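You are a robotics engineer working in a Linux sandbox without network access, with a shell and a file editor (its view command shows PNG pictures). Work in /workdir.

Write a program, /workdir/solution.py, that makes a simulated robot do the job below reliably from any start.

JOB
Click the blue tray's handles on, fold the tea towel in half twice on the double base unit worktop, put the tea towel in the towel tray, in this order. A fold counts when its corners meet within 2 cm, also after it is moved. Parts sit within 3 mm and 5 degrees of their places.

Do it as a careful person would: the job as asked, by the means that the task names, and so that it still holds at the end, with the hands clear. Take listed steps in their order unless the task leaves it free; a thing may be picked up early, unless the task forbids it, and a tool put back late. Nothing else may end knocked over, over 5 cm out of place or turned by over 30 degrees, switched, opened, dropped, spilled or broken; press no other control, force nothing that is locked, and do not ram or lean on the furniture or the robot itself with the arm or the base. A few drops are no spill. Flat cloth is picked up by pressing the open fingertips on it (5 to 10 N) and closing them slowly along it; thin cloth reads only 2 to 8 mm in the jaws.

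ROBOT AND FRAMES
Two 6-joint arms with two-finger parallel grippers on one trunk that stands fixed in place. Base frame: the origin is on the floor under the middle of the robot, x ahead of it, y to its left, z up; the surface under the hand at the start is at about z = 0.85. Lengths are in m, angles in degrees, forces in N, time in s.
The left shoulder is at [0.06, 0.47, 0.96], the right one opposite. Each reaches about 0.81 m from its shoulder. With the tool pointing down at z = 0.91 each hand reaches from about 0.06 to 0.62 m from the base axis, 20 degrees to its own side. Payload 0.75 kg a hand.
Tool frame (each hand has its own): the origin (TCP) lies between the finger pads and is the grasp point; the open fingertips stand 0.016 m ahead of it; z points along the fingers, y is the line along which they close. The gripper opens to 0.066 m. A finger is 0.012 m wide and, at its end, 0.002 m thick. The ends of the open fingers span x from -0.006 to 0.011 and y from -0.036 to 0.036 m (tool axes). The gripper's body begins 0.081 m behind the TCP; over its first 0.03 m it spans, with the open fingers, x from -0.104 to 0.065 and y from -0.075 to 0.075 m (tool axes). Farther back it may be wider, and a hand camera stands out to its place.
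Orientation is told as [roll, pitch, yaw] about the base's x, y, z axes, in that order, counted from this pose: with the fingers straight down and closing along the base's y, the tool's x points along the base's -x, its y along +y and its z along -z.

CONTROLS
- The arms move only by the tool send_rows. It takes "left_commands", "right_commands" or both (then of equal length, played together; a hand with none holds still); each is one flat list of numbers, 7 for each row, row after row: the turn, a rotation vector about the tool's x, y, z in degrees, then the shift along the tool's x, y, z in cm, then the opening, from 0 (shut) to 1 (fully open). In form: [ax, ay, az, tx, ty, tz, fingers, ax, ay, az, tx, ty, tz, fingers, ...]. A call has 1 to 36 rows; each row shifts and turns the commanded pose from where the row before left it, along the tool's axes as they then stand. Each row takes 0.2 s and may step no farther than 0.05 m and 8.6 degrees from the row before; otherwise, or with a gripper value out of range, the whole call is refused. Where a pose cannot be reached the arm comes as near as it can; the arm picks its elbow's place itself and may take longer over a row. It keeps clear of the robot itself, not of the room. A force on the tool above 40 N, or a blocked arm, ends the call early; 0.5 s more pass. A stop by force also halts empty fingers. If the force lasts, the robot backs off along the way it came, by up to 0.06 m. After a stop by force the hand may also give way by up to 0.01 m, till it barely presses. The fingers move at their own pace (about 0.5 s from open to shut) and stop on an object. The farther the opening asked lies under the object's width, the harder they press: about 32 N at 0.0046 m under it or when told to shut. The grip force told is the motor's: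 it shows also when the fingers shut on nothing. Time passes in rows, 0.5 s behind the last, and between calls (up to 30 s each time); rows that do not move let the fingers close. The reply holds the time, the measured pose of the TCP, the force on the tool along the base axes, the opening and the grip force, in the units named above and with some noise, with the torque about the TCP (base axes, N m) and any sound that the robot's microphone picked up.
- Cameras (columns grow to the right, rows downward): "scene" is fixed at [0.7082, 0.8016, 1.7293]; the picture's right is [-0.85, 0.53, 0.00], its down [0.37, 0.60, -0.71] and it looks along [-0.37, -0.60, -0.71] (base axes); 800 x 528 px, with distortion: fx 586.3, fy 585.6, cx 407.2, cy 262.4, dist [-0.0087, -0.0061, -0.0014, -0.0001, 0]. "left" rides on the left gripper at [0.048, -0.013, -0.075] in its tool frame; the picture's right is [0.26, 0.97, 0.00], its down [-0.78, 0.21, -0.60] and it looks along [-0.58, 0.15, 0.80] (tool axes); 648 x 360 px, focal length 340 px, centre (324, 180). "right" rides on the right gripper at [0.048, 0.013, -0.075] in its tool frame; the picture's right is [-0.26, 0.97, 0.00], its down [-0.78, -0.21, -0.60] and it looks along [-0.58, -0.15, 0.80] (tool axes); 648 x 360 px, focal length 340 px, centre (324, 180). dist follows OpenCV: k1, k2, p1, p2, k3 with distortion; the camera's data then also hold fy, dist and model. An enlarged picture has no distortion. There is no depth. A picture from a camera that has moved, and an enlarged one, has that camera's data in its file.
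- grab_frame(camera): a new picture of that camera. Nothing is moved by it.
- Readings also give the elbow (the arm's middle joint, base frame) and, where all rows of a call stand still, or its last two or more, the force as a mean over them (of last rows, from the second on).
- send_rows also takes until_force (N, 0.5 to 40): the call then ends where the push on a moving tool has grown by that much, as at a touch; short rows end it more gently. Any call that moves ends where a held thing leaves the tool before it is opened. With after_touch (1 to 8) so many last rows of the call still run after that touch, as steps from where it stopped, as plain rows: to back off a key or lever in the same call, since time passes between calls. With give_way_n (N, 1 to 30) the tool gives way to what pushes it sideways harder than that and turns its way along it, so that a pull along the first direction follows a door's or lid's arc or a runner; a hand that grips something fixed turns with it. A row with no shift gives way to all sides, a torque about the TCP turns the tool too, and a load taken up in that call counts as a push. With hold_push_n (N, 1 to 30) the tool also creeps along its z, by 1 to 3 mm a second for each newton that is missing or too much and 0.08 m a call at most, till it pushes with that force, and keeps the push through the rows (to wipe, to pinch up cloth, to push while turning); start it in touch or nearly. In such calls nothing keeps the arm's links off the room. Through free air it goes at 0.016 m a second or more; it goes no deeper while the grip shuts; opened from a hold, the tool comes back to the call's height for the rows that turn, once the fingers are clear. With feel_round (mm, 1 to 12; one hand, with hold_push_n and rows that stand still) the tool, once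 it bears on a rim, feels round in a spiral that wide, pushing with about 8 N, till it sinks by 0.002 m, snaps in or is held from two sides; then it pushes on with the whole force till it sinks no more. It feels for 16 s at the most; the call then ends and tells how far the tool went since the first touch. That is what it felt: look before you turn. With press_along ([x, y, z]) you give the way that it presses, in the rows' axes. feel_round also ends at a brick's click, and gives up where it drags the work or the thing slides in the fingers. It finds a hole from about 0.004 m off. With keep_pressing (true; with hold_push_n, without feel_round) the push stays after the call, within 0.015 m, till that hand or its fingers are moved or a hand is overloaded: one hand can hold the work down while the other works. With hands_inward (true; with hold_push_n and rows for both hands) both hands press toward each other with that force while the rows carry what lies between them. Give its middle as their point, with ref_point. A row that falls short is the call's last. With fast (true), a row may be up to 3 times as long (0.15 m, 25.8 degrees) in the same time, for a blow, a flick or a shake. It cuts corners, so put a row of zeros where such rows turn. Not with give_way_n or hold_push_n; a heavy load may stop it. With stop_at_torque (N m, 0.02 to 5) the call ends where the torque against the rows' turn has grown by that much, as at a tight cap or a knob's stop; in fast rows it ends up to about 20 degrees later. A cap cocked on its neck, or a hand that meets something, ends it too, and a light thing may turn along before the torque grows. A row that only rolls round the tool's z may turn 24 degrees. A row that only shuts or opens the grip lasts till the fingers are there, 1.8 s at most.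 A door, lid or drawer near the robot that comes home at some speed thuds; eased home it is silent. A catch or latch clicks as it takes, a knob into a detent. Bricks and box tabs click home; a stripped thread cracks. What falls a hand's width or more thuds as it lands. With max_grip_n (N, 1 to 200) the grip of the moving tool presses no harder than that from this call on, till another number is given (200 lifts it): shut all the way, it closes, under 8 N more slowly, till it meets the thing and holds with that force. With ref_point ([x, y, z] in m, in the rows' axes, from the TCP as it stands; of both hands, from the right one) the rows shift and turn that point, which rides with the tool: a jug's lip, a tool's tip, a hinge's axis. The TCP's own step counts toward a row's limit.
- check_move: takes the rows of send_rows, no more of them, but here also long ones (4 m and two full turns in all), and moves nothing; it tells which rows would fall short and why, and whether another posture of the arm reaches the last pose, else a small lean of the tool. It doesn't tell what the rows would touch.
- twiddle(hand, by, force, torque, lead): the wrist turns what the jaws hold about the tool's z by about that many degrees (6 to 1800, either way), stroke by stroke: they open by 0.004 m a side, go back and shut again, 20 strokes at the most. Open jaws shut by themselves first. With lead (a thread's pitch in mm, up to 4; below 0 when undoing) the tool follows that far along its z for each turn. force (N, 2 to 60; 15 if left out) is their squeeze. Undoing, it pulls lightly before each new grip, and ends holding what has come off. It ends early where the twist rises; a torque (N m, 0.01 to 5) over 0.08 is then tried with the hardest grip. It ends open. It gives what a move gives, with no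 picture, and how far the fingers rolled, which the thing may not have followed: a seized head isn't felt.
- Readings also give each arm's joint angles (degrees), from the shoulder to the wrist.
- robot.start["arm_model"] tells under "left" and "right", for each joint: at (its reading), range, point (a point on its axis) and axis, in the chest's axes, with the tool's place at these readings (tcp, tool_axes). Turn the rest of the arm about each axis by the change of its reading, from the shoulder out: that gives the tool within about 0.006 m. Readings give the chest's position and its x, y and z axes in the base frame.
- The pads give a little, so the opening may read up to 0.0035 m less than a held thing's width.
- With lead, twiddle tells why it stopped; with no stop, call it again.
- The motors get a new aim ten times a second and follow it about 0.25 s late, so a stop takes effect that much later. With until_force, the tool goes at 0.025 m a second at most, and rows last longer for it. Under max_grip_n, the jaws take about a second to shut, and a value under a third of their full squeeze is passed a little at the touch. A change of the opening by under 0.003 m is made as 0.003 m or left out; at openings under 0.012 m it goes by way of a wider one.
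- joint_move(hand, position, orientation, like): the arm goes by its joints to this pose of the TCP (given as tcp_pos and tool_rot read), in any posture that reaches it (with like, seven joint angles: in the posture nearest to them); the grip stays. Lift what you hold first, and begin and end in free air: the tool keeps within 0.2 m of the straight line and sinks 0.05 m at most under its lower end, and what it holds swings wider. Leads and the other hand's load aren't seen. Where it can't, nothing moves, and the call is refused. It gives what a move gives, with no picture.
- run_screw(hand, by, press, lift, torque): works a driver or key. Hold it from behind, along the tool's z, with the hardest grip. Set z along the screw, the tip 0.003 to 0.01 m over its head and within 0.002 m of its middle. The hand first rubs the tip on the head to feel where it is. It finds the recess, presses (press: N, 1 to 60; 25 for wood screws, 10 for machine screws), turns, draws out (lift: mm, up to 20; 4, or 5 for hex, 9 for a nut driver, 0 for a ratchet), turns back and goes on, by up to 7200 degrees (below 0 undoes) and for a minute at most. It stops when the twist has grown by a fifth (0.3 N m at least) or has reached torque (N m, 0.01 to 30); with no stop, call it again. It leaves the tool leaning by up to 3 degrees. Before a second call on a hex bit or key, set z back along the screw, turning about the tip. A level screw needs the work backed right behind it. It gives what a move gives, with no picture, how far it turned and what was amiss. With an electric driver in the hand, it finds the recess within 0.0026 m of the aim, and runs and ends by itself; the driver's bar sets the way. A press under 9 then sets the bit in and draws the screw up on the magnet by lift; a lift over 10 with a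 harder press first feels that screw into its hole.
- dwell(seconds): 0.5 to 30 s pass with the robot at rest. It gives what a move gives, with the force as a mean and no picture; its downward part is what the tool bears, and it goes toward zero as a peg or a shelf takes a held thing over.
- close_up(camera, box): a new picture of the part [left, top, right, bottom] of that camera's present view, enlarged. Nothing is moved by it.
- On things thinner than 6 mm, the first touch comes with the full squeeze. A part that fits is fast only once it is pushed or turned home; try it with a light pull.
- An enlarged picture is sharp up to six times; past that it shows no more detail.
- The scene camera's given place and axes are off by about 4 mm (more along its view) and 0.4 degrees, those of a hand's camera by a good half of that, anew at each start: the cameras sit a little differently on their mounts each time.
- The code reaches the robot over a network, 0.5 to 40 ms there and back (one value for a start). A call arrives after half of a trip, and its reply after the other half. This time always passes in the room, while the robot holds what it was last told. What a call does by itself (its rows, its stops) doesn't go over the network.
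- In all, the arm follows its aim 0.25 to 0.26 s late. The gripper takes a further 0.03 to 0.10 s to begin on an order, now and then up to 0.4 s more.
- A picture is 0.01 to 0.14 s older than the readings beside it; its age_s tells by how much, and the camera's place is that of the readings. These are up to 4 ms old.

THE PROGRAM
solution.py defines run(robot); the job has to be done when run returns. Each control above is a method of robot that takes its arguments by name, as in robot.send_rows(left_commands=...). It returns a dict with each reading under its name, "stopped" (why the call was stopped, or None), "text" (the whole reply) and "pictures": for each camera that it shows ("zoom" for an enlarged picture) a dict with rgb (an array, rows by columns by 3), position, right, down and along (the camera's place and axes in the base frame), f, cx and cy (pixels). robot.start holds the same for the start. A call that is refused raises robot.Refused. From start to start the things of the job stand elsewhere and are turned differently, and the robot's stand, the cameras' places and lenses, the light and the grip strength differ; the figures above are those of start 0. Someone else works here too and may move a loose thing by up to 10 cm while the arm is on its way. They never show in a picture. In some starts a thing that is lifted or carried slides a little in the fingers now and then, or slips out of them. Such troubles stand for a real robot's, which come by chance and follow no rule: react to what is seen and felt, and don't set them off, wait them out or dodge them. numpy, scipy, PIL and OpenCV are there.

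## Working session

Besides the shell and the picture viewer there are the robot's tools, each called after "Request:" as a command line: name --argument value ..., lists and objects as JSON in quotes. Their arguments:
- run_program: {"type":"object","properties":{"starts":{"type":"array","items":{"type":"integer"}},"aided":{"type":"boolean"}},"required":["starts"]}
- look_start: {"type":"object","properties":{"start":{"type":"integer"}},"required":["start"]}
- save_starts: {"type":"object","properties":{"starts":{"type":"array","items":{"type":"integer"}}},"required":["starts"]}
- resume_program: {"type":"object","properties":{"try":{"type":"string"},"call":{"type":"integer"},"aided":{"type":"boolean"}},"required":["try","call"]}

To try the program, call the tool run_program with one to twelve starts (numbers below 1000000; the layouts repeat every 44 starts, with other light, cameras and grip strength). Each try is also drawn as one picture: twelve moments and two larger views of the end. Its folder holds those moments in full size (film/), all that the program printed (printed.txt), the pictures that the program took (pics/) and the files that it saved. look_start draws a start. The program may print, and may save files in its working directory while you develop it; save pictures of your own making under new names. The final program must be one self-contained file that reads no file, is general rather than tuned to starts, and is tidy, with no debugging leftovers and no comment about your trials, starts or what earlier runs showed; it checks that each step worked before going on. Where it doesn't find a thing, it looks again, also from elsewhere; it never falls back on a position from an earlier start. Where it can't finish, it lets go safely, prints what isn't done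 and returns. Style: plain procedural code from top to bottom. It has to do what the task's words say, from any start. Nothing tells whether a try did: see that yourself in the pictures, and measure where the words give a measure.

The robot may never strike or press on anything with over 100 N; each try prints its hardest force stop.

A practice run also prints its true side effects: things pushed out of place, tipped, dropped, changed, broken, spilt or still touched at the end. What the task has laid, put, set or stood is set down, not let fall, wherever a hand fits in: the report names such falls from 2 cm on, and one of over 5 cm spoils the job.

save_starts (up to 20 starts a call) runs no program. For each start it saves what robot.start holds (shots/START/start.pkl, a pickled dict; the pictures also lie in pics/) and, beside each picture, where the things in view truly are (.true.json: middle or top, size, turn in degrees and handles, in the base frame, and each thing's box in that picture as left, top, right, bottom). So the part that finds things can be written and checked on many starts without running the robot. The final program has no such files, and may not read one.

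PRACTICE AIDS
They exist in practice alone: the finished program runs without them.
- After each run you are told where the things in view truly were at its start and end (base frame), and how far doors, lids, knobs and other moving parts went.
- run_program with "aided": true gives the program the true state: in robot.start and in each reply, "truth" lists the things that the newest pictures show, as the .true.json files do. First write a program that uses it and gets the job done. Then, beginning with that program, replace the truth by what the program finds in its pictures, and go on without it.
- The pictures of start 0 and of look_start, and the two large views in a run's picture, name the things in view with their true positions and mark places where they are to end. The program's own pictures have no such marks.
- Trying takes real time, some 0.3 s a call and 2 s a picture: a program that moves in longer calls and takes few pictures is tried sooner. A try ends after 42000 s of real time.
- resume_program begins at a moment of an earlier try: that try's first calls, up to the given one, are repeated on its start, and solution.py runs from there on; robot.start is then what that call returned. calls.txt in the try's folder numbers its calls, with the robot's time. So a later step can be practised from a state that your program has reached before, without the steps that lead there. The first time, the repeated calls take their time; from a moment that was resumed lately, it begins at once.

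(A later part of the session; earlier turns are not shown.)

```bash
cd /workdir; cat src/b_see.py src/bb_find.py
```

```text
# ---------------------------------------------------------------- pictures

def eye(picture):
    return np.array(picture['position']), Rot.from_matrix(np.transpose([picture['right'], picture['down'], picture['along']])).as_matrix()


def project(picture, points, camera):
    d = (np.asarray(points) - camera[0]) @ camera[1]
    return d[..., :2] / np.maximum(d[..., 2:], 1e-3) * picture['f'] + [picture['cx'] - 0.5, picture['cy'] - 0.5]


def rays(picture, pixels):
    return np.c_[(pixels + 0.5 - [picture['cx'], picture['cy']]) / picture['f'], np.ones(len(pixels))]


def hand_view(robot, hand):
    reply = robot.grab_frame(camera=hand)
    keep(TAG[0], reply, hand)  #DEV
    return reply['pictures'][hand], within(pose(hand), mount[hand])


def scene_view(robot, middle, radius):
    """An enlarged picture of what lies within the radius."""
    whole = robot.start['pictures']['scene']
    height, breadth = whole['rgb'].shape[:2]
    ring = project(whole, [flat(middle) + radius * way(a) + z * UP for a in range(0, 360, 30) for z in (0, 0.04)], eye(whole))
    box = np.clip([ring.min(0), ring.max(0)], [[0, 0], [40, 40]], [[breadth - 40, height - 40], [breadth, height]])
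    reply = robot.close_up(camera='scene', box=[int(v) for v in box.ravel()])
    keep(TAG[0], reply, 'zoom')  #DEV
    return reply['pictures']['zoom'], eye(reply['pictures']['zoom'])


def view_from_above(robot, hand, middle):
    yaw = heading(middle - SHOULDER[hand])
    move(robot, {hand: reaching(hand, flat(middle) - 0.17 * way(yaw) + 0.21 * UP, lean(yaw, -12))})
    return hand_view(robot, hand)


def colours(picture):
    """How blue each pixel is beside the picture's white, and how light."""
    rgb = cv2.GaussianBlur(picture['rgb'].astype(np.float32), (0, 0), 0.8)
    blue, light = (rgb[..., 2] - rgb[..., 0]) / (rgb[..., 2] + rgb[..., 0] + 30), rgb.max(2)
    pale = (light > 60) & (np.abs(blue) < 0.15)
    return blue - (np.median(blue[pale]) if pale.any() else 0), light


def finger_mount(hand, pictures):
    """The hand camera's pose on the tool, corrected by where it sees the open fingertips."""
    light = cv2.GaussianBlur(np.max([picture['rgb'].max(2) for picture in pictures], 0), (0, 0), 0.7)
    (place, axes), ends, seen = mount[hand], [], []
    for y, pointing in ((-SIDE[hand] * JAW / 2, [SIDE[hand], -1]), (SIDE[hand] * JAW / 2, [-0.2 * SIDE[hand], -1])):
        ends.append([FINGER_EDGE, y, TIP[2]])
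        left, top = np.int32(project(pictures[0], ends[-1], mount[hand])) - 45
        window = light[top:top + 90, left:left + 90]
        dark = np.argwhere(window <= np.mean(np.percentile(window, [5, 60])))[:, ::-1]
        seen.append(dark[np.argsort(dark @ pointing)[-2:]].mean(0) + [left, top])
    fit = least_squares(lambda shift: np.r_[(project(pictures[0], ends, (place + shift / 1000, axes)) - seen).ravel(), shift / 4], np.zeros(3))
    return (place + fit.x / 1000, axes) if fit.cost < 25 else (place, axes)


# ---------------------------------------------------------------- seeing the towel
# A layer is the pose of the towel's flat cut, mirrored where the cloth is folded over.
# In the cut, x runs from the near to the far edge and y from the right to the left edge.

NEAR_LEFT, NEAR_RIGHT, FAR_RIGHT, FAR_LEFT = CORNERS = np.array([[-0.15, 0.19], [-0.15, -0.1735], [0.15, -0.19], [0.15, 0.1735]])
BOWS = CubicSpline(np.linspace(0, 1, 11), np.transpose([
    [0, 0, 11, 21, 18, 14, 14, 13, 3, -4, 0], [0, 8, 11, 12, 19, 22, 14, 3, 1, 4, 0],
    [0, -7, -12, -12, -10, -10, -14, -18, -16, -9, 0], [0, 1, 3, -1, -8, -14, -12, -6, -1, 0, 0]]) / 1000)
STRIPES = [(u - 0.0152, u + 0.0152, 0, 1) for u in (0.087, 0.147, 0.856, 0.916)] + [(0, 1, v - 0.0075, v + 0.0075) for v in (0.093, 0.911)]
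GRAIN, SPAN = 0.0005, 0.3
PLY = 0.002
MIDDLE, STRIP_MIDDLE = np.zeros(2), np.array([-0.1, 0])


def cloth(u, v):
    """The cut's point at u (0 left to 1 right) and v (0 near to 1 far)."""
    u, v = np.broadcast_arrays(u, v)
    plain = np.stack([(1 - u) * (1 - v), u * (1 - v), u * v, (1 - u) * v], -1) @ CORNERS
    return plain + np.stack([(1 - v) * BOWS(u)[..., 0] + v * BOWS(u)[..., 1], (1 - u) * BOWS(v)[..., 2] + u * BOWS(v)[..., 3]], -1)


def border(u0, u1, v0, v1):
    u, v = np.linspace(u0, u1, 40), np.linspace(v0, v1, 40)
    return np.vstack([cloth(u, v0), cloth(u1, v), cloth(u[::-1], v1), cloth(u0, v[::-1])])


def stripe_map():
    """For each spot of the cut its distance from the blue stripes, below 0 within them."""
    size = int(2 * SPAN / GRAIN)
    blue = np.zeros((size, size), np.uint8)
    for stripe in STRIPES:
        cv2.fillPoly(blue, [np.int32(np.round((border(*stripe)[:, ::-1] + SPAN) / GRAIN * 16))], 1, shift=4)
    signed = cv2.distanceTransform(1 - blue, cv2.DIST_L2, 5) - cv2.distanceTransform(blue, cv2.DIST_L2, 5)
    return cv2.GaussianBlur(signed, (0, 0), 1) * GRAIN


PATTERN = stripe_map()


def off_stripes(spots, order=1):
    return map_coordinates(PATTERN, np.moveaxis((spots + SPAN) / GRAIN, -1, 0), order=order, mode='nearest')


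def on(layer, spots):
    """Where spots of the cut lie in the room."""
    return layer[0] + np.asarray(spots) @ layer[1][:, :2].T


def spot_of(layer, point):
    return (point - layer[0]) @ layer[1][:, :2]


def stripe_marks(picture):
    """Pixels within blue, pixels that are pale, and pixels on a border of blue to pale with the way that it runs."""
    blue, light = colours(picture)
    peak = cv2.dilate(blue * (light > 30), np.ones((9, 9)))
    level = np.minimum(peak / 2, 0.16)
    is_blue = np.uint8((blue > level) & (peak > 0.11) & (light > 30))
    pale = np.uint8((blue < 0.07) & (light > 48)) > is_blue
    ring = np.ones((3, 3), np.uint8)
    rim = (is_blue > cv2.erode(is_blue, ring)) & (cv2.dilate(np.uint8(pale), ring, iterations=3) > 0) & (cv2.dilate(np.uint8(light < 40), ring, iterations=2) == 0)
    rows, columns = np.nonzero(rim)
    slope = np.stack(np.gradient(blue)[::-1], -1)[rows, columns]
    steep = np.maximum(np.linalg.norm(slope, axis=1, keepdims=True), 0.005)
    edge = np.c_[columns, rows] - slope / steep * np.clip((blue - level)[rows, columns, None] / steep, -1, 1)
    return np.argwhere(is_blue)[:, ::-1], np.argwhere(pale[::2, ::2])[:, ::-1] * 2, np.c_[edge, slope[:, ::-1] * [-1, 1] / steep]


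def match_stripes(picture, camera, layer, pivot, shown, spread):
    """Shift and turn the camera about the pivot, by about the spread, till the stripes fit the layer.

    shown tells which spots of the cut to go by. Gives the camera's pose and the share of the stripes' borders that fits."""
    riding = relative((pivot, np.eye(3)), camera)

    def moved(change):
        return within(twisted((pivot, np.eye(3)), change * spread), riding)

    def spots(pixels, change):
        p, R = relative(layer, moved(change))
        d = rays(picture, pixels[:, :2]) @ R.T
        return p[:2] + d[:, :2] * (p[2] / np.maximum(-d[:, 2], 0.02))[:, None]

    def pick(pixels, change, margin, count):
        at = spots(pixels, change)
        pixels = pixels[shown(at) & (np.abs(at) < CORNERS.max(0) + 0.025 + margin).all(1)]
        return pixels[::len(pixels) // count + 1]

    blue, pale, edge = stripe_marks(picture)
    wide = 2.5 * spread[0]
    blue, pale = pick(blue, np.zeros(6), wide / 2, 400), pick(pale, np.zeros(6), wide / 2, 700)
    if len(blue) < 30 or len(pale) < 30:
        return camera, 0.
    grid = np.linspace(-2.5, 2.5, 2 * int(wide / 0.004) + 3)
    shifts = np.stack(np.meshgrid(grid, grid), -1).reshape(-1, 2)
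    slid = (shifts * spread[:2] @ layer[1][:2, :2])[:, None]
    guesses = []
    for rise in (-1.4, -0.7, 0, 0.7, 1.4) if spread[2] > 0.0025 else (0,):
        for spin in np.linspace(-2, 2, 2 * int(spread[5] / 0.02) + 3):
            change = np.array([0, 0, rise, 0, 0, spin])
            cost = np.clip(off_stripes(spots(blue, change) + slid, 0) / 0.006, 0, 1).mean(1)
            cost += 3 * np.clip(-off_stripes(spots(pale, change) + slid, 0) / 0.003, 0, 1).mean(1)
            cost += 0.01 * ((shifts ** 2).sum(1) + change @ change)
            guesses.append((cost.min(), np.r_[shifts[cost.argmin()], change[2:]]))
    best = (-np.inf, camera, 0.)
    for _, change in sorted(guesses, key=lambda guess: guess[0])[:3]:
        for tolerance in (4, 2, 1):
            marks = pick(edge, change, 0, 700)
            if len(marks) < 40:
                break
            blur = 0.0008 + 2 * np.linalg.norm(spots(marks[:, :2] + [0, 1], change) - spots(marks, change), axis=1)
            run = spots(marks[:, :2] + marks[:, 2:], change) - spots(marks, change)
            outward = run[:, ::-1] * [1, -1] * np.linalg.det(layer[1]) / (np.linalg.norm(run, axis=1, keepdims=True) + 1e-9)

            def off(change):
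                return (off_stripes(spots(marks, change) + 0.0025 * outward) - 0.0025) / blur

            def misfit(change):
                miss = off(change) / tolerance
                return np.r_[np.sign(miss) * np.sqrt(np.log1p(miss ** 2) * 100 / len(marks)), change]

            change = least_squares(misfit, change, max_nfev=25).x
        else:
            share = np.mean(np.abs(off(change)) < 1.5)
            merit = share - 0.01 * change @ change - 3 * np.mean(off_stripes(spots(pale, change)) < -0.002)
            best = max(best, (merit, moved(change), share), key=lambda fit: fit[0])
    return best[1:]


def locate(view, layer, focus, shown, shift, spin, height=0.):
    """The layer, moved to where the view shows its stripes, and the share of them that fits."""
    picture, camera = view
    spread = np.array([shift, shift, height + 1e-5, 8 * height + 1e-5, 8 * height + 1e-5, np.radians(spin)])
    fitted, share = match_stripes(picture, camera, layer, on(layer, focus), shown, spread)
    seen = within(camera, relative(fitted, layer))
    axes = turn(UP, heading(seen[1][:, 0]) - heading(layer[1][:, 0])) @ layer[1]
    dev_draw(picture, fitted, layer, shown, share)  #DEV
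    return (on(seen, focus) - axes[:, :2] @ focus, axes), share


def around(focus, radius):
    return lambda spots: np.linalg.norm(spots - focus, axis=1) < radius


def everywhere(spots):
    return np.ones(len(spots), bool)


def near_half(spots):
    return spots[:, 0] < -0.02


def far_part(spots):
    return spots[:, 0] > -0.05


def left_end(spots):
    return around(NEAR_LEFT, 0.11)(spots) & near_half(spots)


def right_end(spots):
    return (spots[:, 1] < -0.06) & near_half(spots)


def top_quarter(spots):
    return (spots[:, 0] > 0.02) & (spots[:, 1] < -0.03)


# ---------------------------------------------------------------- finding things
# A thing's shape is a list of convex parts, each given by its corners; its origin is the middle of its foot.

def block(xs, ys, zs):
    return np.array([[x, y, z] for x in xs for y in ys for z in zs])


def tray_shape():
    corners = [[i * (0.1062 + 0.0115 * np.cos(t)), j * (0.0935 + 0.0115 * np.sin(t)), z]
               for i in (1, -1) for j in (1, -1) for t in np.linspace(0, np.pi / 2, 4) for z in (0.001, 0.0396)]
    ledge = block([0.1157, 0.1377], [-0.03, 0.03], [0.0285, LEDGE])
    tongue = np.vstack([block([0.1252, 0.1308], [-0.02, 0.02], [LEDGE, 0.049]), block([0.1267, 0.1293], [-0.0185, 0.0185], [TONGUE_TOP])])
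    return [np.array(corners)] + [part * [side, 1, 1] for side in (1, -1) for part in (ledge, tongue)]


def handle_shape():
    bend = [(0.0117 + 0.0093 * np.cos(t), 0.0329 + 0.0093 * np.sin(t), t) for t in np.linspace(0, np.pi / 2, 3)]
    half = [(0.021, 0.016, 0)] + bend
    t = np.linspace(0, 2 * np.pi, 12, endpoint=False)
    rings = [[0, y, z] + 0.0046 * np.c_[np.sin(t), np.cos(t) * np.cos(a), np.cos(t) * np.sin(a)]
             for y, z, a in half + [(-y, z, np.pi - a) for y, z, a in half[::-1]]]
    return [block([-0.01, 0.01], [-0.0265, 0.0265], [0, 0.016])] + [np.vstack(pair) for pair in zip(rings, rings[1:])]


def stripe_pieces():
    pieces = []
    for u0, u1, v0, v1 in STRIPES:
        u, v = (np.linspace(a, b, 11 if b - a == 1 else 2) for a, b in ((u0, u1), (v0, v1)))
        pieces += [cloth(*np.meshgrid(u[i:i + 2], v[j:j + 2])).reshape(4, 2) for i in range(len(u) - 1) for j in range(len(v) - 1)]
    return pieces


FLOOR, LEDGE, TONGUE_TOP, TONGUE_OUT = 0.004, 0.04, 0.052, 0.128
TRAY, HANDLE = tray_shape(), handle_shape()
CELL = 0.002
FINGER_ROW = 85


def shadow(points, place):
    """The spots of the worktop that the points hide from a camera at the place."""
    return place[:2] + (points - place)[:, :2] * (place[2] - TOP) / np.maximum(place[2] - points[:, 2:], 0.005)


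def placed(shape, frame):
    return [frame[0] + part @ frame[1].T for part in shape]


def from_above(view, values, middle, radius):
    """The picture's values on a grid of the worktop: rows go along x, columns along y."""
    steps = np.arange(-round(radius / CELL), round(radius / CELL) + 1) * CELL
    pixels = project(view[0], flat(middle) + np.stack(np.meshgrid(steps, steps, [0], indexing='ij'), -1)[:, :, 0], view[1])
    return cv2.remap(np.float32(values), np.float32(pixels), None, cv2.INTER_LINEAR)


def drawn(view, parts, middle, radius):
    """The cells of such a grid that the parts cover."""
    half = round(radius / CELL)
    cover = np.zeros((2 * half + 1,) * 2, np.float32)
    for part in parts:
        cells = (shadow(part, view[1][0]) - middle[:2])[:, ::-1] / CELL + half
        cv2.fillConvexPoly(cover, cv2.convexHull(np.int32(cells * 16)), 1, shift=4)
    return cover


def search(view, evidence, shape, size, middle, yaws):
    """The pose at which the shape covers the most evidence."""
    found = []
    for yaw in yaws:
        cover = drawn(view, placed(shape, (middle, turn(UP, yaw))), middle, size)
        score = cv2.filter2D(evidence, -1, cover, borderType=cv2.BORDER_CONSTANT)
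        cell = np.array(np.unravel_index(score.argmax(), score.shape))
        found.append((score.max(), (middle + np.r_[cell - len(score) // 2, 0] * CELL, turn(UP, yaw))))
    return max(found, key=lambda one: one[0])[1]


def outline(shape, frame, place, step):
    """Points of the shape's outline as seen from the place, and the way that it runs at each, in the shape's axes."""
    hulls, points, runs, owners = [], [], [], []
    for owner, part in enumerate(shape):
        spots = np.float32(shadow(frame[0] + part @ frame[1].T, place))
        order = cv2.convexHull(spots, returnPoints=False)[:, 0]
        hulls.append(spots[order])
        for a, b in zip(part[order], np.roll(part[order], -1, 0)):
            count = round(np.linalg.norm(b - a) / step)
            points += [a + (b - a) * (i + 0.5) / count for i in range(count)]
            runs += [b - a] * count
            owners += [owner] * count
    points, runs = np.array(points), np.array(runs)
    spots, free = shadow(frame[0] + points @ frame[1].T, place), np.ones(len(points), bool)
    for owner, hull in enumerate(hulls):
        side, off = np.roll(hull, -1, 0) - hull, spots[:, None] - hull
        free &= ((side[:, 0] * off[..., 1] - side[:, 1] * off[..., 0]).min(1) <= 0) | (np.array(owners) == owner)
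    return points[free], runs[free]


def evened(picture):
    """The picture's colours, scaled so that the deep blue in it is of a set lightness."""
    rgb = cv2.GaussianBlur(np.float32(picture['rgb']), (0, 0), 0.7)
    deep = rgb[..., 2][rgb[..., 2] > 2 * rgb[..., 0] + 12]
    return rgb * 130 / np.median(deep) if len(deep) > 500 else rgb


def borders(rgb, pixels, normals, reach, blue_inside):
    """How far along each outward normal the nearest border between deep blue and grey lies, or nan."""
    steps = np.arange(-reach - 3, reach + 3.1, 0.5)
    lines = cv2.remap(rgb, np.float32(pixels[:, None] + steps[:, None] * normals[:, None]), None, cv2.INTER_LINEAR, borderMode=cv2.BORDER_REPLICATE)
    blue = (lines[..., 2] - lines[..., 0]) / (lines[..., 2] + lines[..., 0] + 25)
    inner, outer = np.s_[:, :-12], np.s_[:, 12:]
    deep, grey = (inner, outer) if blue_inside else (outer, inner)
    change = np.linalg.norm(lines[:, 2:] - lines[:, :-2], axis=2)
    before, here, after = change[:, 4:-6], change[:, 5:-5], change[:, 6:-4]
    no_finger = (lines.max(2)[grey] > 45) | (pixels[:, 1:] < FINGER_ROW)
    fits = (blue[deep] > 0.25) & (blue[deep] - blue[grey] > 0.14) & no_finger & (here >= before) & (here > after) & (here > 5)
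    merit = fits * np.sqrt(here) * np.exp(-0.5 * (steps[6:-6] / reach) ** 2)
    offsets = steps[6:-6] + 0.25 * (before - after) / np.minimum(before - 2 * here + after, -1e-6)
    return np.where(fits.any(1), offsets[np.arange(len(pixels)), merit.argmax(1)], np.nan)


def fit_outline(view, shape, frame, spread, pivot=np.zeros(3)):
    """Shift and turn the frame about its pivot, by about the spread, till the shape's outline fits the picture.

    Gives the frame and the share of the outline in view that fits."""
    picture, camera = view
    rgb = evened(picture)
    scale = picture['f'] / np.linalg.norm(frame[0] + frame[1] @ pivot - camera[0])

    def moved(change):
        R = Rot.from_rotvec(change[3:] * spread[3:]).as_matrix()
        return within(frame, (change[:3] * spread[:3] + pivot - R @ pivot, R))

    def seen(points, change):
        return project(picture, placed([points], moved(change))[0], camera)

    change = np.zeros(6)
    for reach in np.geomspace(max(4, 2.5 * spread[:3].max() * scale), 3, 6).round():
        points, runs = outline(shape, moved(change), camera[0], 0.003 if shape is TRAY else 0.0015)
        pixels = seen(points, change)
        inside = ((pixels > 4) & (pixels < np.array(rgb.shape[1::-1]) - 5)).all(1)
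        if shape is TRAY:
            inside &= points[:, 2] > 0.025  # lower down, the steel mirrors the blue
        if inside.sum() < 15:
            return frame, 0.
        points, pixels = points[inside], pixels[inside]
        normals = (seen(points + 0.01 * runs[inside], change) - pixels)[:, ::-1] * [-1, 1]
        normals /= np.linalg.norm(normals, axis=1, keepdims=True) + 1e-12
        offsets = borders(rgb, pixels, normals, reach, shape is TRAY)
        found = np.isfinite(offsets)

        def off(change):
            return (((seen(points, change) - pixels) * normals).sum(1) - offsets)[found]

        def misfit(change):
            miss = off(change) / max(0.7, reach / 5)
            return np.r_[np.sign(miss) * np.sqrt(np.log1p(miss ** 2) * 0.5), change]

        change = least_squares(misfit, change, max_nfev=15).x
    share = np.sum(np.abs(off(change)) < (3 if shape is TRAY else 1.5)) / len(points)
    dev_outline(view, shape, moved(change), (pixels + offsets[:, None] * normals)[found], share)  #DEV
    return moved(change), share


def spread_of(shift, spin, height=1e-6, tilt=1e-4):
    return np.r_[shift, shift, height, np.radians([tilt, tilt, spin])]


def blue_or_grey(view, middle, radius):
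    """From above: 1 where the picture is deep blue, -1 where it is grey, 0 where it is too dark to tell."""
    blue, light = colours(view[0])
    return from_above(view, np.clip((blue - 0.24) / 0.08, -1, 1) * (light > 25), middle, radius)


def spot_layer(view, layer, focus, shown):
    """A rough place for the shown part of the layer, searched for in a wide ring about its last place."""
    blue, light = colours(view[0])
    middle = on(layer, focus)
    stripes = from_above(view, np.clip(blue, 0, 0.3) * (light > 30), middle, 0.42)
    stripes = cv2.morphologyEx(stripes, cv2.MORPH_TOPHAT, np.ones((9, 9)))
    shape = [on(layer, piece) - middle for piece in stripe_pieces() if shown(piece).all()]
    found = search(view, stripes - cv2.GaussianBlur(stripes, (0, 0), 6), shape, 0.25, middle, range(-45, 46, 3))
    return within(found, (layer[0] - middle, layer[1]))


def find_layer(robot, layer, focus, shown, radius):
    """The layer as it lies now and the view that shows it, or two Nones.

    It is looked for where it is expected, then all around, then with the hand cameras."""
    middle, best = on(layer, focus), (0.6, None, None)
    for look in ('here', 'around') + HANDS:
        guess = layer
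        if look != 'here':
            view = scene_view(robot, middle, 0.42) if look == 'around' else view_from_above(robot, look, middle)
            guess = spot_layer(view, layer, focus, shown)
        if look in HANDS:
            park(robot)
        else:
            view = scene_view(robot, on(guess, focus), radius)
        seen, share = locate(view, guess, focus, shown, 0.01, 5)
        log('   find', look, round(share, 2), mm(on(seen, focus) - middle))  #DEV
        if np.linalg.norm(on(seen, focus) - on(guess, focus)) < 0.02:
            best = max(best, (share, seen, view), key=lambda fit: fit[0])
        if best[0] > (0.72 if look == 'here' else 0.65):
            break
    return best[1:]


def still_there(robot, layer, focus, shown):
    seen, share = locate(scene_view(robot, on(layer, focus), 0.25), layer, focus, shown, 0.004, 1.5)
    log('   still', round(share, 2), mm(on(seen, focus) - on(layer, focus)))  #DEV
    return share > 0.5 and np.linalg.norm(on(seen, focus) - on(layer, focus)) < 0.008


def tray_in(robot, last, view=None):
    """The tray as this view or else the scene camera shows it, and the view; or two Nones. In doubt, it is where it was last seen."""
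    def merit(fit):
        tray, share = fit
        blue = blue_or_grey(view, tray[0], 0.2)[drawn(view, placed(TRAY, tray), tray[0], 0.2) > 0].mean()
        return share + blue + (0.15 if last and np.linalg.norm(tray[0] - last[0]) < 0.006 else 0)

    middle, radius = np.array([0.42, -0.3, TOP]), 0.38
    wide = view or scene_view(robot, middle, radius)
    place, axes = search(wide, np.maximum(blue_or_grey(wide, middle, radius), -0.3), TRAY, 0.22, middle, range(0, 180, 4))
    view = view or scene_view(robot, place, 0.2)
    guesses = [(place + shift * unit(place - view[1][0]), turn(UP, spin) @ axes) for spin in (0, 90) for shift in (0, 0.015, 0.03)]
    tray, share = max((fit_outline(view, TRAY, guess, spread_of(0.006, 3)) for guess in guesses + ([last] if last else [])), key=merit)
    log('   tray', round(share, 2))  #DEV
    return (tray, view) if share > 0.4 else (None, None)


def find_tray(robot, last=None):
    tray, view = tray_in(robot, last)
    for y in (-0.25, -0.45):
        if tray is None:
            tray, view = tray_in(robot, last, view_from_above(robot, 'right', np.array([0.44, y, TOP])))
    return tray, view


def seats(tray):
    return [within(tray, (np.array([side * TONGUE_OUT, 0, LEDGE]), np.eye(3))) for side in (1, -1)]


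def loose_handle(view, tray):
    """A handle that stands in the tray, or None."""
    def cover(shape, frame):
        return drawn(view, placed(shape, frame), tray[0], 0.22)

    inside = cover([block([-0.112, 0.112], [-0.099, 0.099], [LEDGE])], tray) > sum(cover(HANDLE, seat) for seat in seats(tray))
    light = from_above(view, evened(view[0]).max(2), tray[0], 0.22) > 85
    evidence = np.float32(np.where(inside, np.minimum(-blue_or_grey(view, tray[0], 0.22), light), -0.5))
    for _ in range(3):
        handle, share = fit_outline(view, HANDLE, search(view, evidence, HANDLE, 0.08, tray[0] + FLOOR * UP, range(0, 180, 6)), spread_of(0.003, 5))
        log('   handle', round(share, 2))  #DEV
        if share > 0.45:
            return handle
        evidence[cover(HANDLE, handle) > 0] = -1
    return None
```

```bash
cd /workdir; cat src/c_fold.py
```

```text
# ---------------------------------------------------------------- calibration

# How the cloth is taken at the worktop's edge: each hand's tilt, the roll, the lower fingertip's way (ahead of and above the edge),
# and that fingertip's place and the roll at which the jaws shut. The folded towel is gripped bent up as far as it will be when it
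# is laid down, since its layers shift on one another with the bend.
FIRST = {'left': -15, 'right': 10}, 42, [(-0.037, 0.012), (-0.035, -0.018), (-0.026, -0.028), (-0.01, -0.028), (-0.005, -0.007)], (-0.002, 0.01, 42)
SECOND = {'left': 34, 'right': 33}, 38, [(-0.033, 0.012), (-0.031, -0.018), (-0.02, -0.024), (-0.009, -0.024), (-0.004, -0.008)], (-0.002, 0.01, 38)
THIRD = {'right': 7}, 44, [(-0.046, 0.012), (-0.044, -0.018), (-0.028, -0.031), (-0.011, -0.031), (-0.007, -0.006), (-0.002, 0.01)], [0.002, 0.013, 12]
NEAREST = 0.212


def side_on(hand, tilt, roll, yaw=0):
    """Tool axes with the jaws along the heading yaw, the fingers tilted inward and rolled forward."""
    return turn(UP, yaw) @ turn(Y, -roll) @ lean(-90 * SIDE[hand], tilt)


def calibrate(robot, towel):
    """Learn the arms' flaws from how the hand cameras see the flat towel. Tells whether they saw enough."""
    def over(x, y, z, tilts, roll):
        return {hand: (*reaching(hand, flat(towel[0]) + [x, y * SIDE[hand], z], side_on(hand, tilts[hand], roll)), 1.) for hand in HANDS}

    first, second = FIRST[0], {hand: 25 for hand in HANDS}
    start = {hand: (*reaching(hand, flat(towel[0]) + [-0.12, 0.13 * SIDE[hand], 0.14], lean(-40 * SIDE[hand], 0)), 1.) for hand in HANDS}
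    tour = [[start], [over(-0.13, 0.145, 0.09, first, 0)], [over(-0.17, 0.145, 0.13, first, 45), over(-0.17, 0.145, 0.065, first, 45)],
            [over(-0.17, 0.1, 0.065, second, 45)], [over(-0.14, 0.11, 0.16, second, 45), over(0, 0.145, 0.14, first, 0)],
            [over(0.07, 0.145, 0.06, first, 0)], [over(0.07, 0.085, 0.05, second, 0)]]
    looks, good = {hand: [] for hand in HANDS}, []
    flaws.update({hand: np.zeros(len(DOUBT)) for hand in HANDS})
    for legs in tour:
        move(robot, *legs)
        for hand in HANDS:
            looks[hand].append((hand_view(robot, hand)[0], reading(hand), forward(hand, joints(hand))[1]))
    weight = 1 / np.r_[[0.0015] * 3, np.radians([0.6] * 3)]
    for hand in HANDS:
        mount[hand] = finger_mount(hand, [picture for picture, _, _ in looks[hand]])
        for spread in ([0.012, 0.012, 0.007, 0.05, 0.05, 0.05], [0.004, 0.004, 0.003, 0.02, 0.02, 0.02]):
            A, b = [np.diag(1 / DOUBT)], [np.zeros(len(DOUBT))]
            for picture, read, J in looks[hand]:
                guess = twisted(read, effects(read, J) @ flaws[hand])
                camera, share = match_stripes(picture, within(guess, mount[hand]), towel, guess[0], everywhere, np.array(spread))
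                seen = twist(read, within(camera, inverse(mount[hand])))
                if share > 0.65:
                    A.append(effects(read, J) * weight[:, None])
                    b.append(seen * weight)
                    if spread[0] > 0.01:
                        flaws[hand] = np.linalg.lstsq(np.vstack(A), np.concatenate(b), rcond=None)[0]
            flaws[hand] = np.linalg.lstsq(np.vstack(A), np.concatenate(b), rcond=None)[0]
        wanted[hand] = pose(hand)
        good.append(len(A) - 1)
    log('cal', good)  #DEV
    return min(good) >= 4


def feel_edge(robot, y):
    """The x of the worktop's near edge, found by touching it with the right fingertips, or None."""
    def leg(x, z):
        return {'right': (*at_tip([x, y, TOP + z], side_on('right', 10, 38)), 0.)}

    move(robot, leg(NEAREST, 0.12), leg(NEAREST, 0.02))
    move(robot, leg(NEAREST, -0.01), leg(NEAREST + 0.008, -0.01), step=0.015)
    edge = None
    for x in np.arange(NEAREST + 0.02, 0.4, 0.012):
        move(robot, leg(x, -0.01), touching=True)
        if x - tip('right')[0] > 0.007:
            edge = tip('right')[0] + 0.0015
            break
    back = tip('right')[0] - 0.02
    move(robot, leg(back, -0.01), leg(back, 0.1), step=0.025)
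    return edge


def get_bearings(robot):
    """Find the towel, calibrate the arms by it and feel for the worktop's edge. Gives the towel and the edge's x, or two Nones."""
    towel = np.array([0.45, 0.05, TOP + PLY]), np.eye(3)
    for _ in range(3):
        towel = find_layer(robot, towel, MIDDLE, everywhere, 0.28)[0]
        if towel is None:
            break
        if 'truth' in state: DEV['offset'] = (towel[0] - true_layer(true_corners() - DEV.get('offset', 0))[0]) * [1, 1, 0]; log('offset', mm(DEV['offset']))  #DEV
        TAG[0] = 'cal'  #DEV
        edge = feel_edge(robot, towel[0][1] - 0.1) if calibrate(robot, towel) else None
        if 'truth' in state and edge: log('EDGE', mm(edge - truth('double base unit worktop')[0]['top'][0] + 0.35 - DEV['offset'][0]))  #DEV
        park(robot)
        TAG[0] = 'flat'  #DEV
        if edge is not None and still_there(robot, towel, MIDDLE, everywhere):
            return towel, edge
    return None, None


# ---------------------------------------------------------------- the tray's handles

def along(frame):
    """The heading of the tool that has its jaws across a handle or a tongue."""
    return wrap(heading(frame[1][:, 1]) - 30, 180) + 30


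def aligned(frame, R):
    """The frame, turned end for end if that brings it nearer to these axes."""
    return frame[0], frame[1] if frame[1][:, 1] @ R[:, 1] > 0 else frame[1] @ turn(UP, 180)


def holds_handle():
    return opening['right'] < 0.1 and 0.016 < width('right') < 0.023


def in_hand(view, held, shift):
    """The held handle's pose on the tool, as the view shows it where it can."""
    spread = np.r_[shift / 2, shift, shift, 8 * shift, 4 * shift, 4 * shift]
    handle, share = fit_outline(view, HANDLE, within(pose('right'), held), spread, 0.012 * UP)
    log('   held', round(share, 2), mm(relative(pose('right'), handle)[0] - held[0]), Rot.from_matrix(relative(pose('right'), handle)[1] @ held[1].T).as_rotvec(degrees=True).round(1))  #DEV
    return relative(pose('right'), handle) if share > 0.3 else held


def holding_at(place, axes, held):
    """The tool's pose that puts the held handle at the place, lined up with the axes."""
    return within(aligned((place, axes), pose('right')[1] @ held[1]), inverse(held))


def leave_handle(robot):
    here = pose('right')
    move(robot, {'right': here}, touching=True)
    jaws(robot, ['right'], 0.04)
    move(robot, {'right': (here[0] + 0.06 * UP, here[1])}, step=0.02)


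def pick_handle(robot, handle):
    """Take the handle by the long sides of its block. Gives its pose on the tool and where it stood, or two Nones."""
    def leg(back, z, gap):
        return {'right': (*at_tip(handle[0] - back * way(along(handle)) + z * UP, lean(along(handle), 0)), gap / JAW)}

    move(robot, leg(0.03, 0.14, JAW), leg(0.03, 0.075, JAW))
    TAG[0] = 'handle'; before = handle  #DEV
    handle, share = fit_outline(hand_view(robot, 'right'), HANDLE, handle, spread_of(0.008, 4, 0.002, 1))
    log('HANDLE', round(share, 2), 'vs scene', mm(handle[0] - before[0]), 'yaw %.1f' % wrap(along(handle) - along(before), 180))  #DEV
    if share < 0.6:
        return None, None
    move(robot, leg(0, 0.06, 0.042), leg(0, 0.03, 0.042), step=0.02)
    move(robot, leg(0, 0.007, 0.042), step=0.012)
    jaws(robot, ['right'], 0, 5, max_grip_n=200)
    show('gripped', ['right'])  #DEV
    place, axes = relative(pose('right'), handle)
    held = place * [1, 0, 1], aligned((place, DOWN @ turn(UP, 90)), axes)[1]
    if holds_handle():
        move(robot, shifted(['right'], 0.012 * UP), step=0.012)
    if not holds_handle():
        leave_handle(robot)
        return None, None
    TAG[0] = 'held'  #DEV
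    return in_hand(hand_view(robot, 'right'), held, 0.003), handle


def set_on_tongue(robot, held, tray, outward):
    """Carry the held handle to the tongue that lies in this direction and set it on. Gives the seat and the handle's pose on the tool, or two Nones."""
    def seat():
        return max(seats(tray), key=lambda seat: seat[0] @ outward)

    def leg(inward, back, z, force=0):
        place = seat()[0] + inward * unit(tray[0] - seat()[0]) - back * way(along(seat())) + z * UP
        return {'right': pressed('right', holding_at(place, seat()[1], held), -force * UP)}

    def height():
        return relative(seat(), within(pose('right'), held))[0][2]

    def look(shift):
        view = hand_view(robot, 'right')
        seen, share = fit_outline(view, TRAY, tray, spread_of(shift, 300 * shift, shift / 3, 100 * shift), relative(tray, seat())[0])
        log('TONGUE', round(share, 2), mm(relative(seat(), max(seats(seen), key=lambda seat: seat[0] @ outward))[0]), Rot.from_matrix(seen[1] @ tray[1].T).as_rotvec(degrees=True).round(1))  #DEV
        return seen, share, in_hand(view, held, 0.0015)

    move(robot, shifted(['right'], 0.03 * UP), step=0.02)
    for nudge in (0, 0, 0.002, -0.002):
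        move(robot, leg(0.04, 0.03, 0.018), step=0.02)
        TAG[0] = 'tongue'  #DEV
        seen, share, held = look(0.005)
        if not holds_handle():
            break
        if share < 0.2:
            tray = tray_in(robot, tray)[0] or tray
            continue
        tray = seen
        move(robot, leg(0, 0, 0.026), leg(0, 0, 0.016), step=0.015)
        TAG[0] = 'over'  #DEV
        tray, _, held = look(0.0015)
        move(robot, leg(nudge, 0, 0.024), leg(nudge, 0, 0.0145), step=0.012)
        move(robot, leg(nudge, 0, 0.005, 2), leg(0, 0, 0.002, 4), step=0.005, touching=True)
        log('   seat', np.round(1000 * relative(seat(), within(pose('right'), held))[0], 1), np.round(state['right_contact_force']).tolist())  #DEV
        if holds_handle() and height() < 0.007:
            move(robot, leg(0, 0, 0, 10), step=0.005, touching=True)
            log('   borne %.1f' % (1000 * height()))  #DEV
            if height() > -0.0045 or 'snap' in ' '.join(heard):
                return seat(), held
        move(robot, leg(0, 0, 0.024), step=0.012)
    return None, None


def press_home(robot, seat, held):
    """Press the held handle down till it snaps; if it doesn't, let it right itself and press on its block. Tells whether it snapped."""
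    def snapped(goal, forces):
        for force in forces:
            move(robot, {'right': pressed('right', goal, -force * UP)}, step=0.005, touching=True)
            jaws(robot, ['right'], opening['right'] * JAW, 1)
            log('   press', force, np.round(1000 * relative(seat, (tip('right'), np.eye(3)))[0], 1), np.round(state['right_contact_force']).tolist())  #DEV
            if 'snap' in ' '.join(heard):
                return True
        return False

    done = snapped(holding_at(*seat, held), (10, 18, 26, 33))
    if not done:
        R = lean(along(seat), 0)
        move(robot, {'right': pose('right')}, touching=True)
        jaws(robot, ['right'], 0.03)
        move(robot, {'right': at_tip(seat[0] + 0.026 * UP, R)}, step=0.012)
        jaws(robot, ['right'], 0.013)
        done = snapped(at_tip(seat[0] + 0.016 * UP, R), (8, 16, 25, 33))
    leave_handle(robot)
    return done


def find_handle(robot, last):
    """A handle that stands loose in the tray and the tray, or two Nones."""
    tray, view = find_tray(robot, last)
    handle = tray and loose_handle(view, tray)
    if tray and not handle:
        tray, view = tray_in(robot, tray, view_from_above(robot, 'right', tray[0]))
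        handle = tray and loose_handle(view, tray)
    log('TRAY', tray and (mm(tray[0]), round(heading(tray[1][:, 0]), 1)), handle and mm(handle[0]), [(t['centre'], t['yaw'], t['tilt']) for t in truth('towel tray') + truth('tray handle')])  #DEV
    return (handle, tray) if handle else (None, None)


def fit_handles(robot):
    """Click each handle onto a tongue of the tray. Gives the number that snapped on."""
    filled, snaps, tray = [], 0, None
    for _ in range(6):
        TAG[0] = 'tray'  #DEV
        handle, tray = find_handle(robot, tray)
        if handle is None:
            break
        free = [unit(seat[0] - tray[0]) for seat in seats(tray)]
        outward = max(free, key=lambda v: -v @ filled[0] if filled else v @ (handle[0] - tray[0]))
        held, stood = pick_handle(robot, handle)
        if held:
            heard.clear()
            seat, now_held = set_on_tongue(robot, held, (tray[0] + (stood[0] - handle[0]) * [1, 1, 0], tray[1]), outward)
            if seat:
                snaps += press_home(robot, seat, now_held)
                filled.append(outward)
            else:
                if holds_handle():
                    move(robot, *[{'right': holding_at(stood[0] + z * UP, stood[1], held)} for z in (0.055, 0.01, 0)], step=0.015)
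                leave_handle(robot)
        park(robot)
        if len(filled) == 2:
            break
    log('SNAPS', snaps, dev_tray(robot, tray) if tray else '')  #DEV
    return snaps
```

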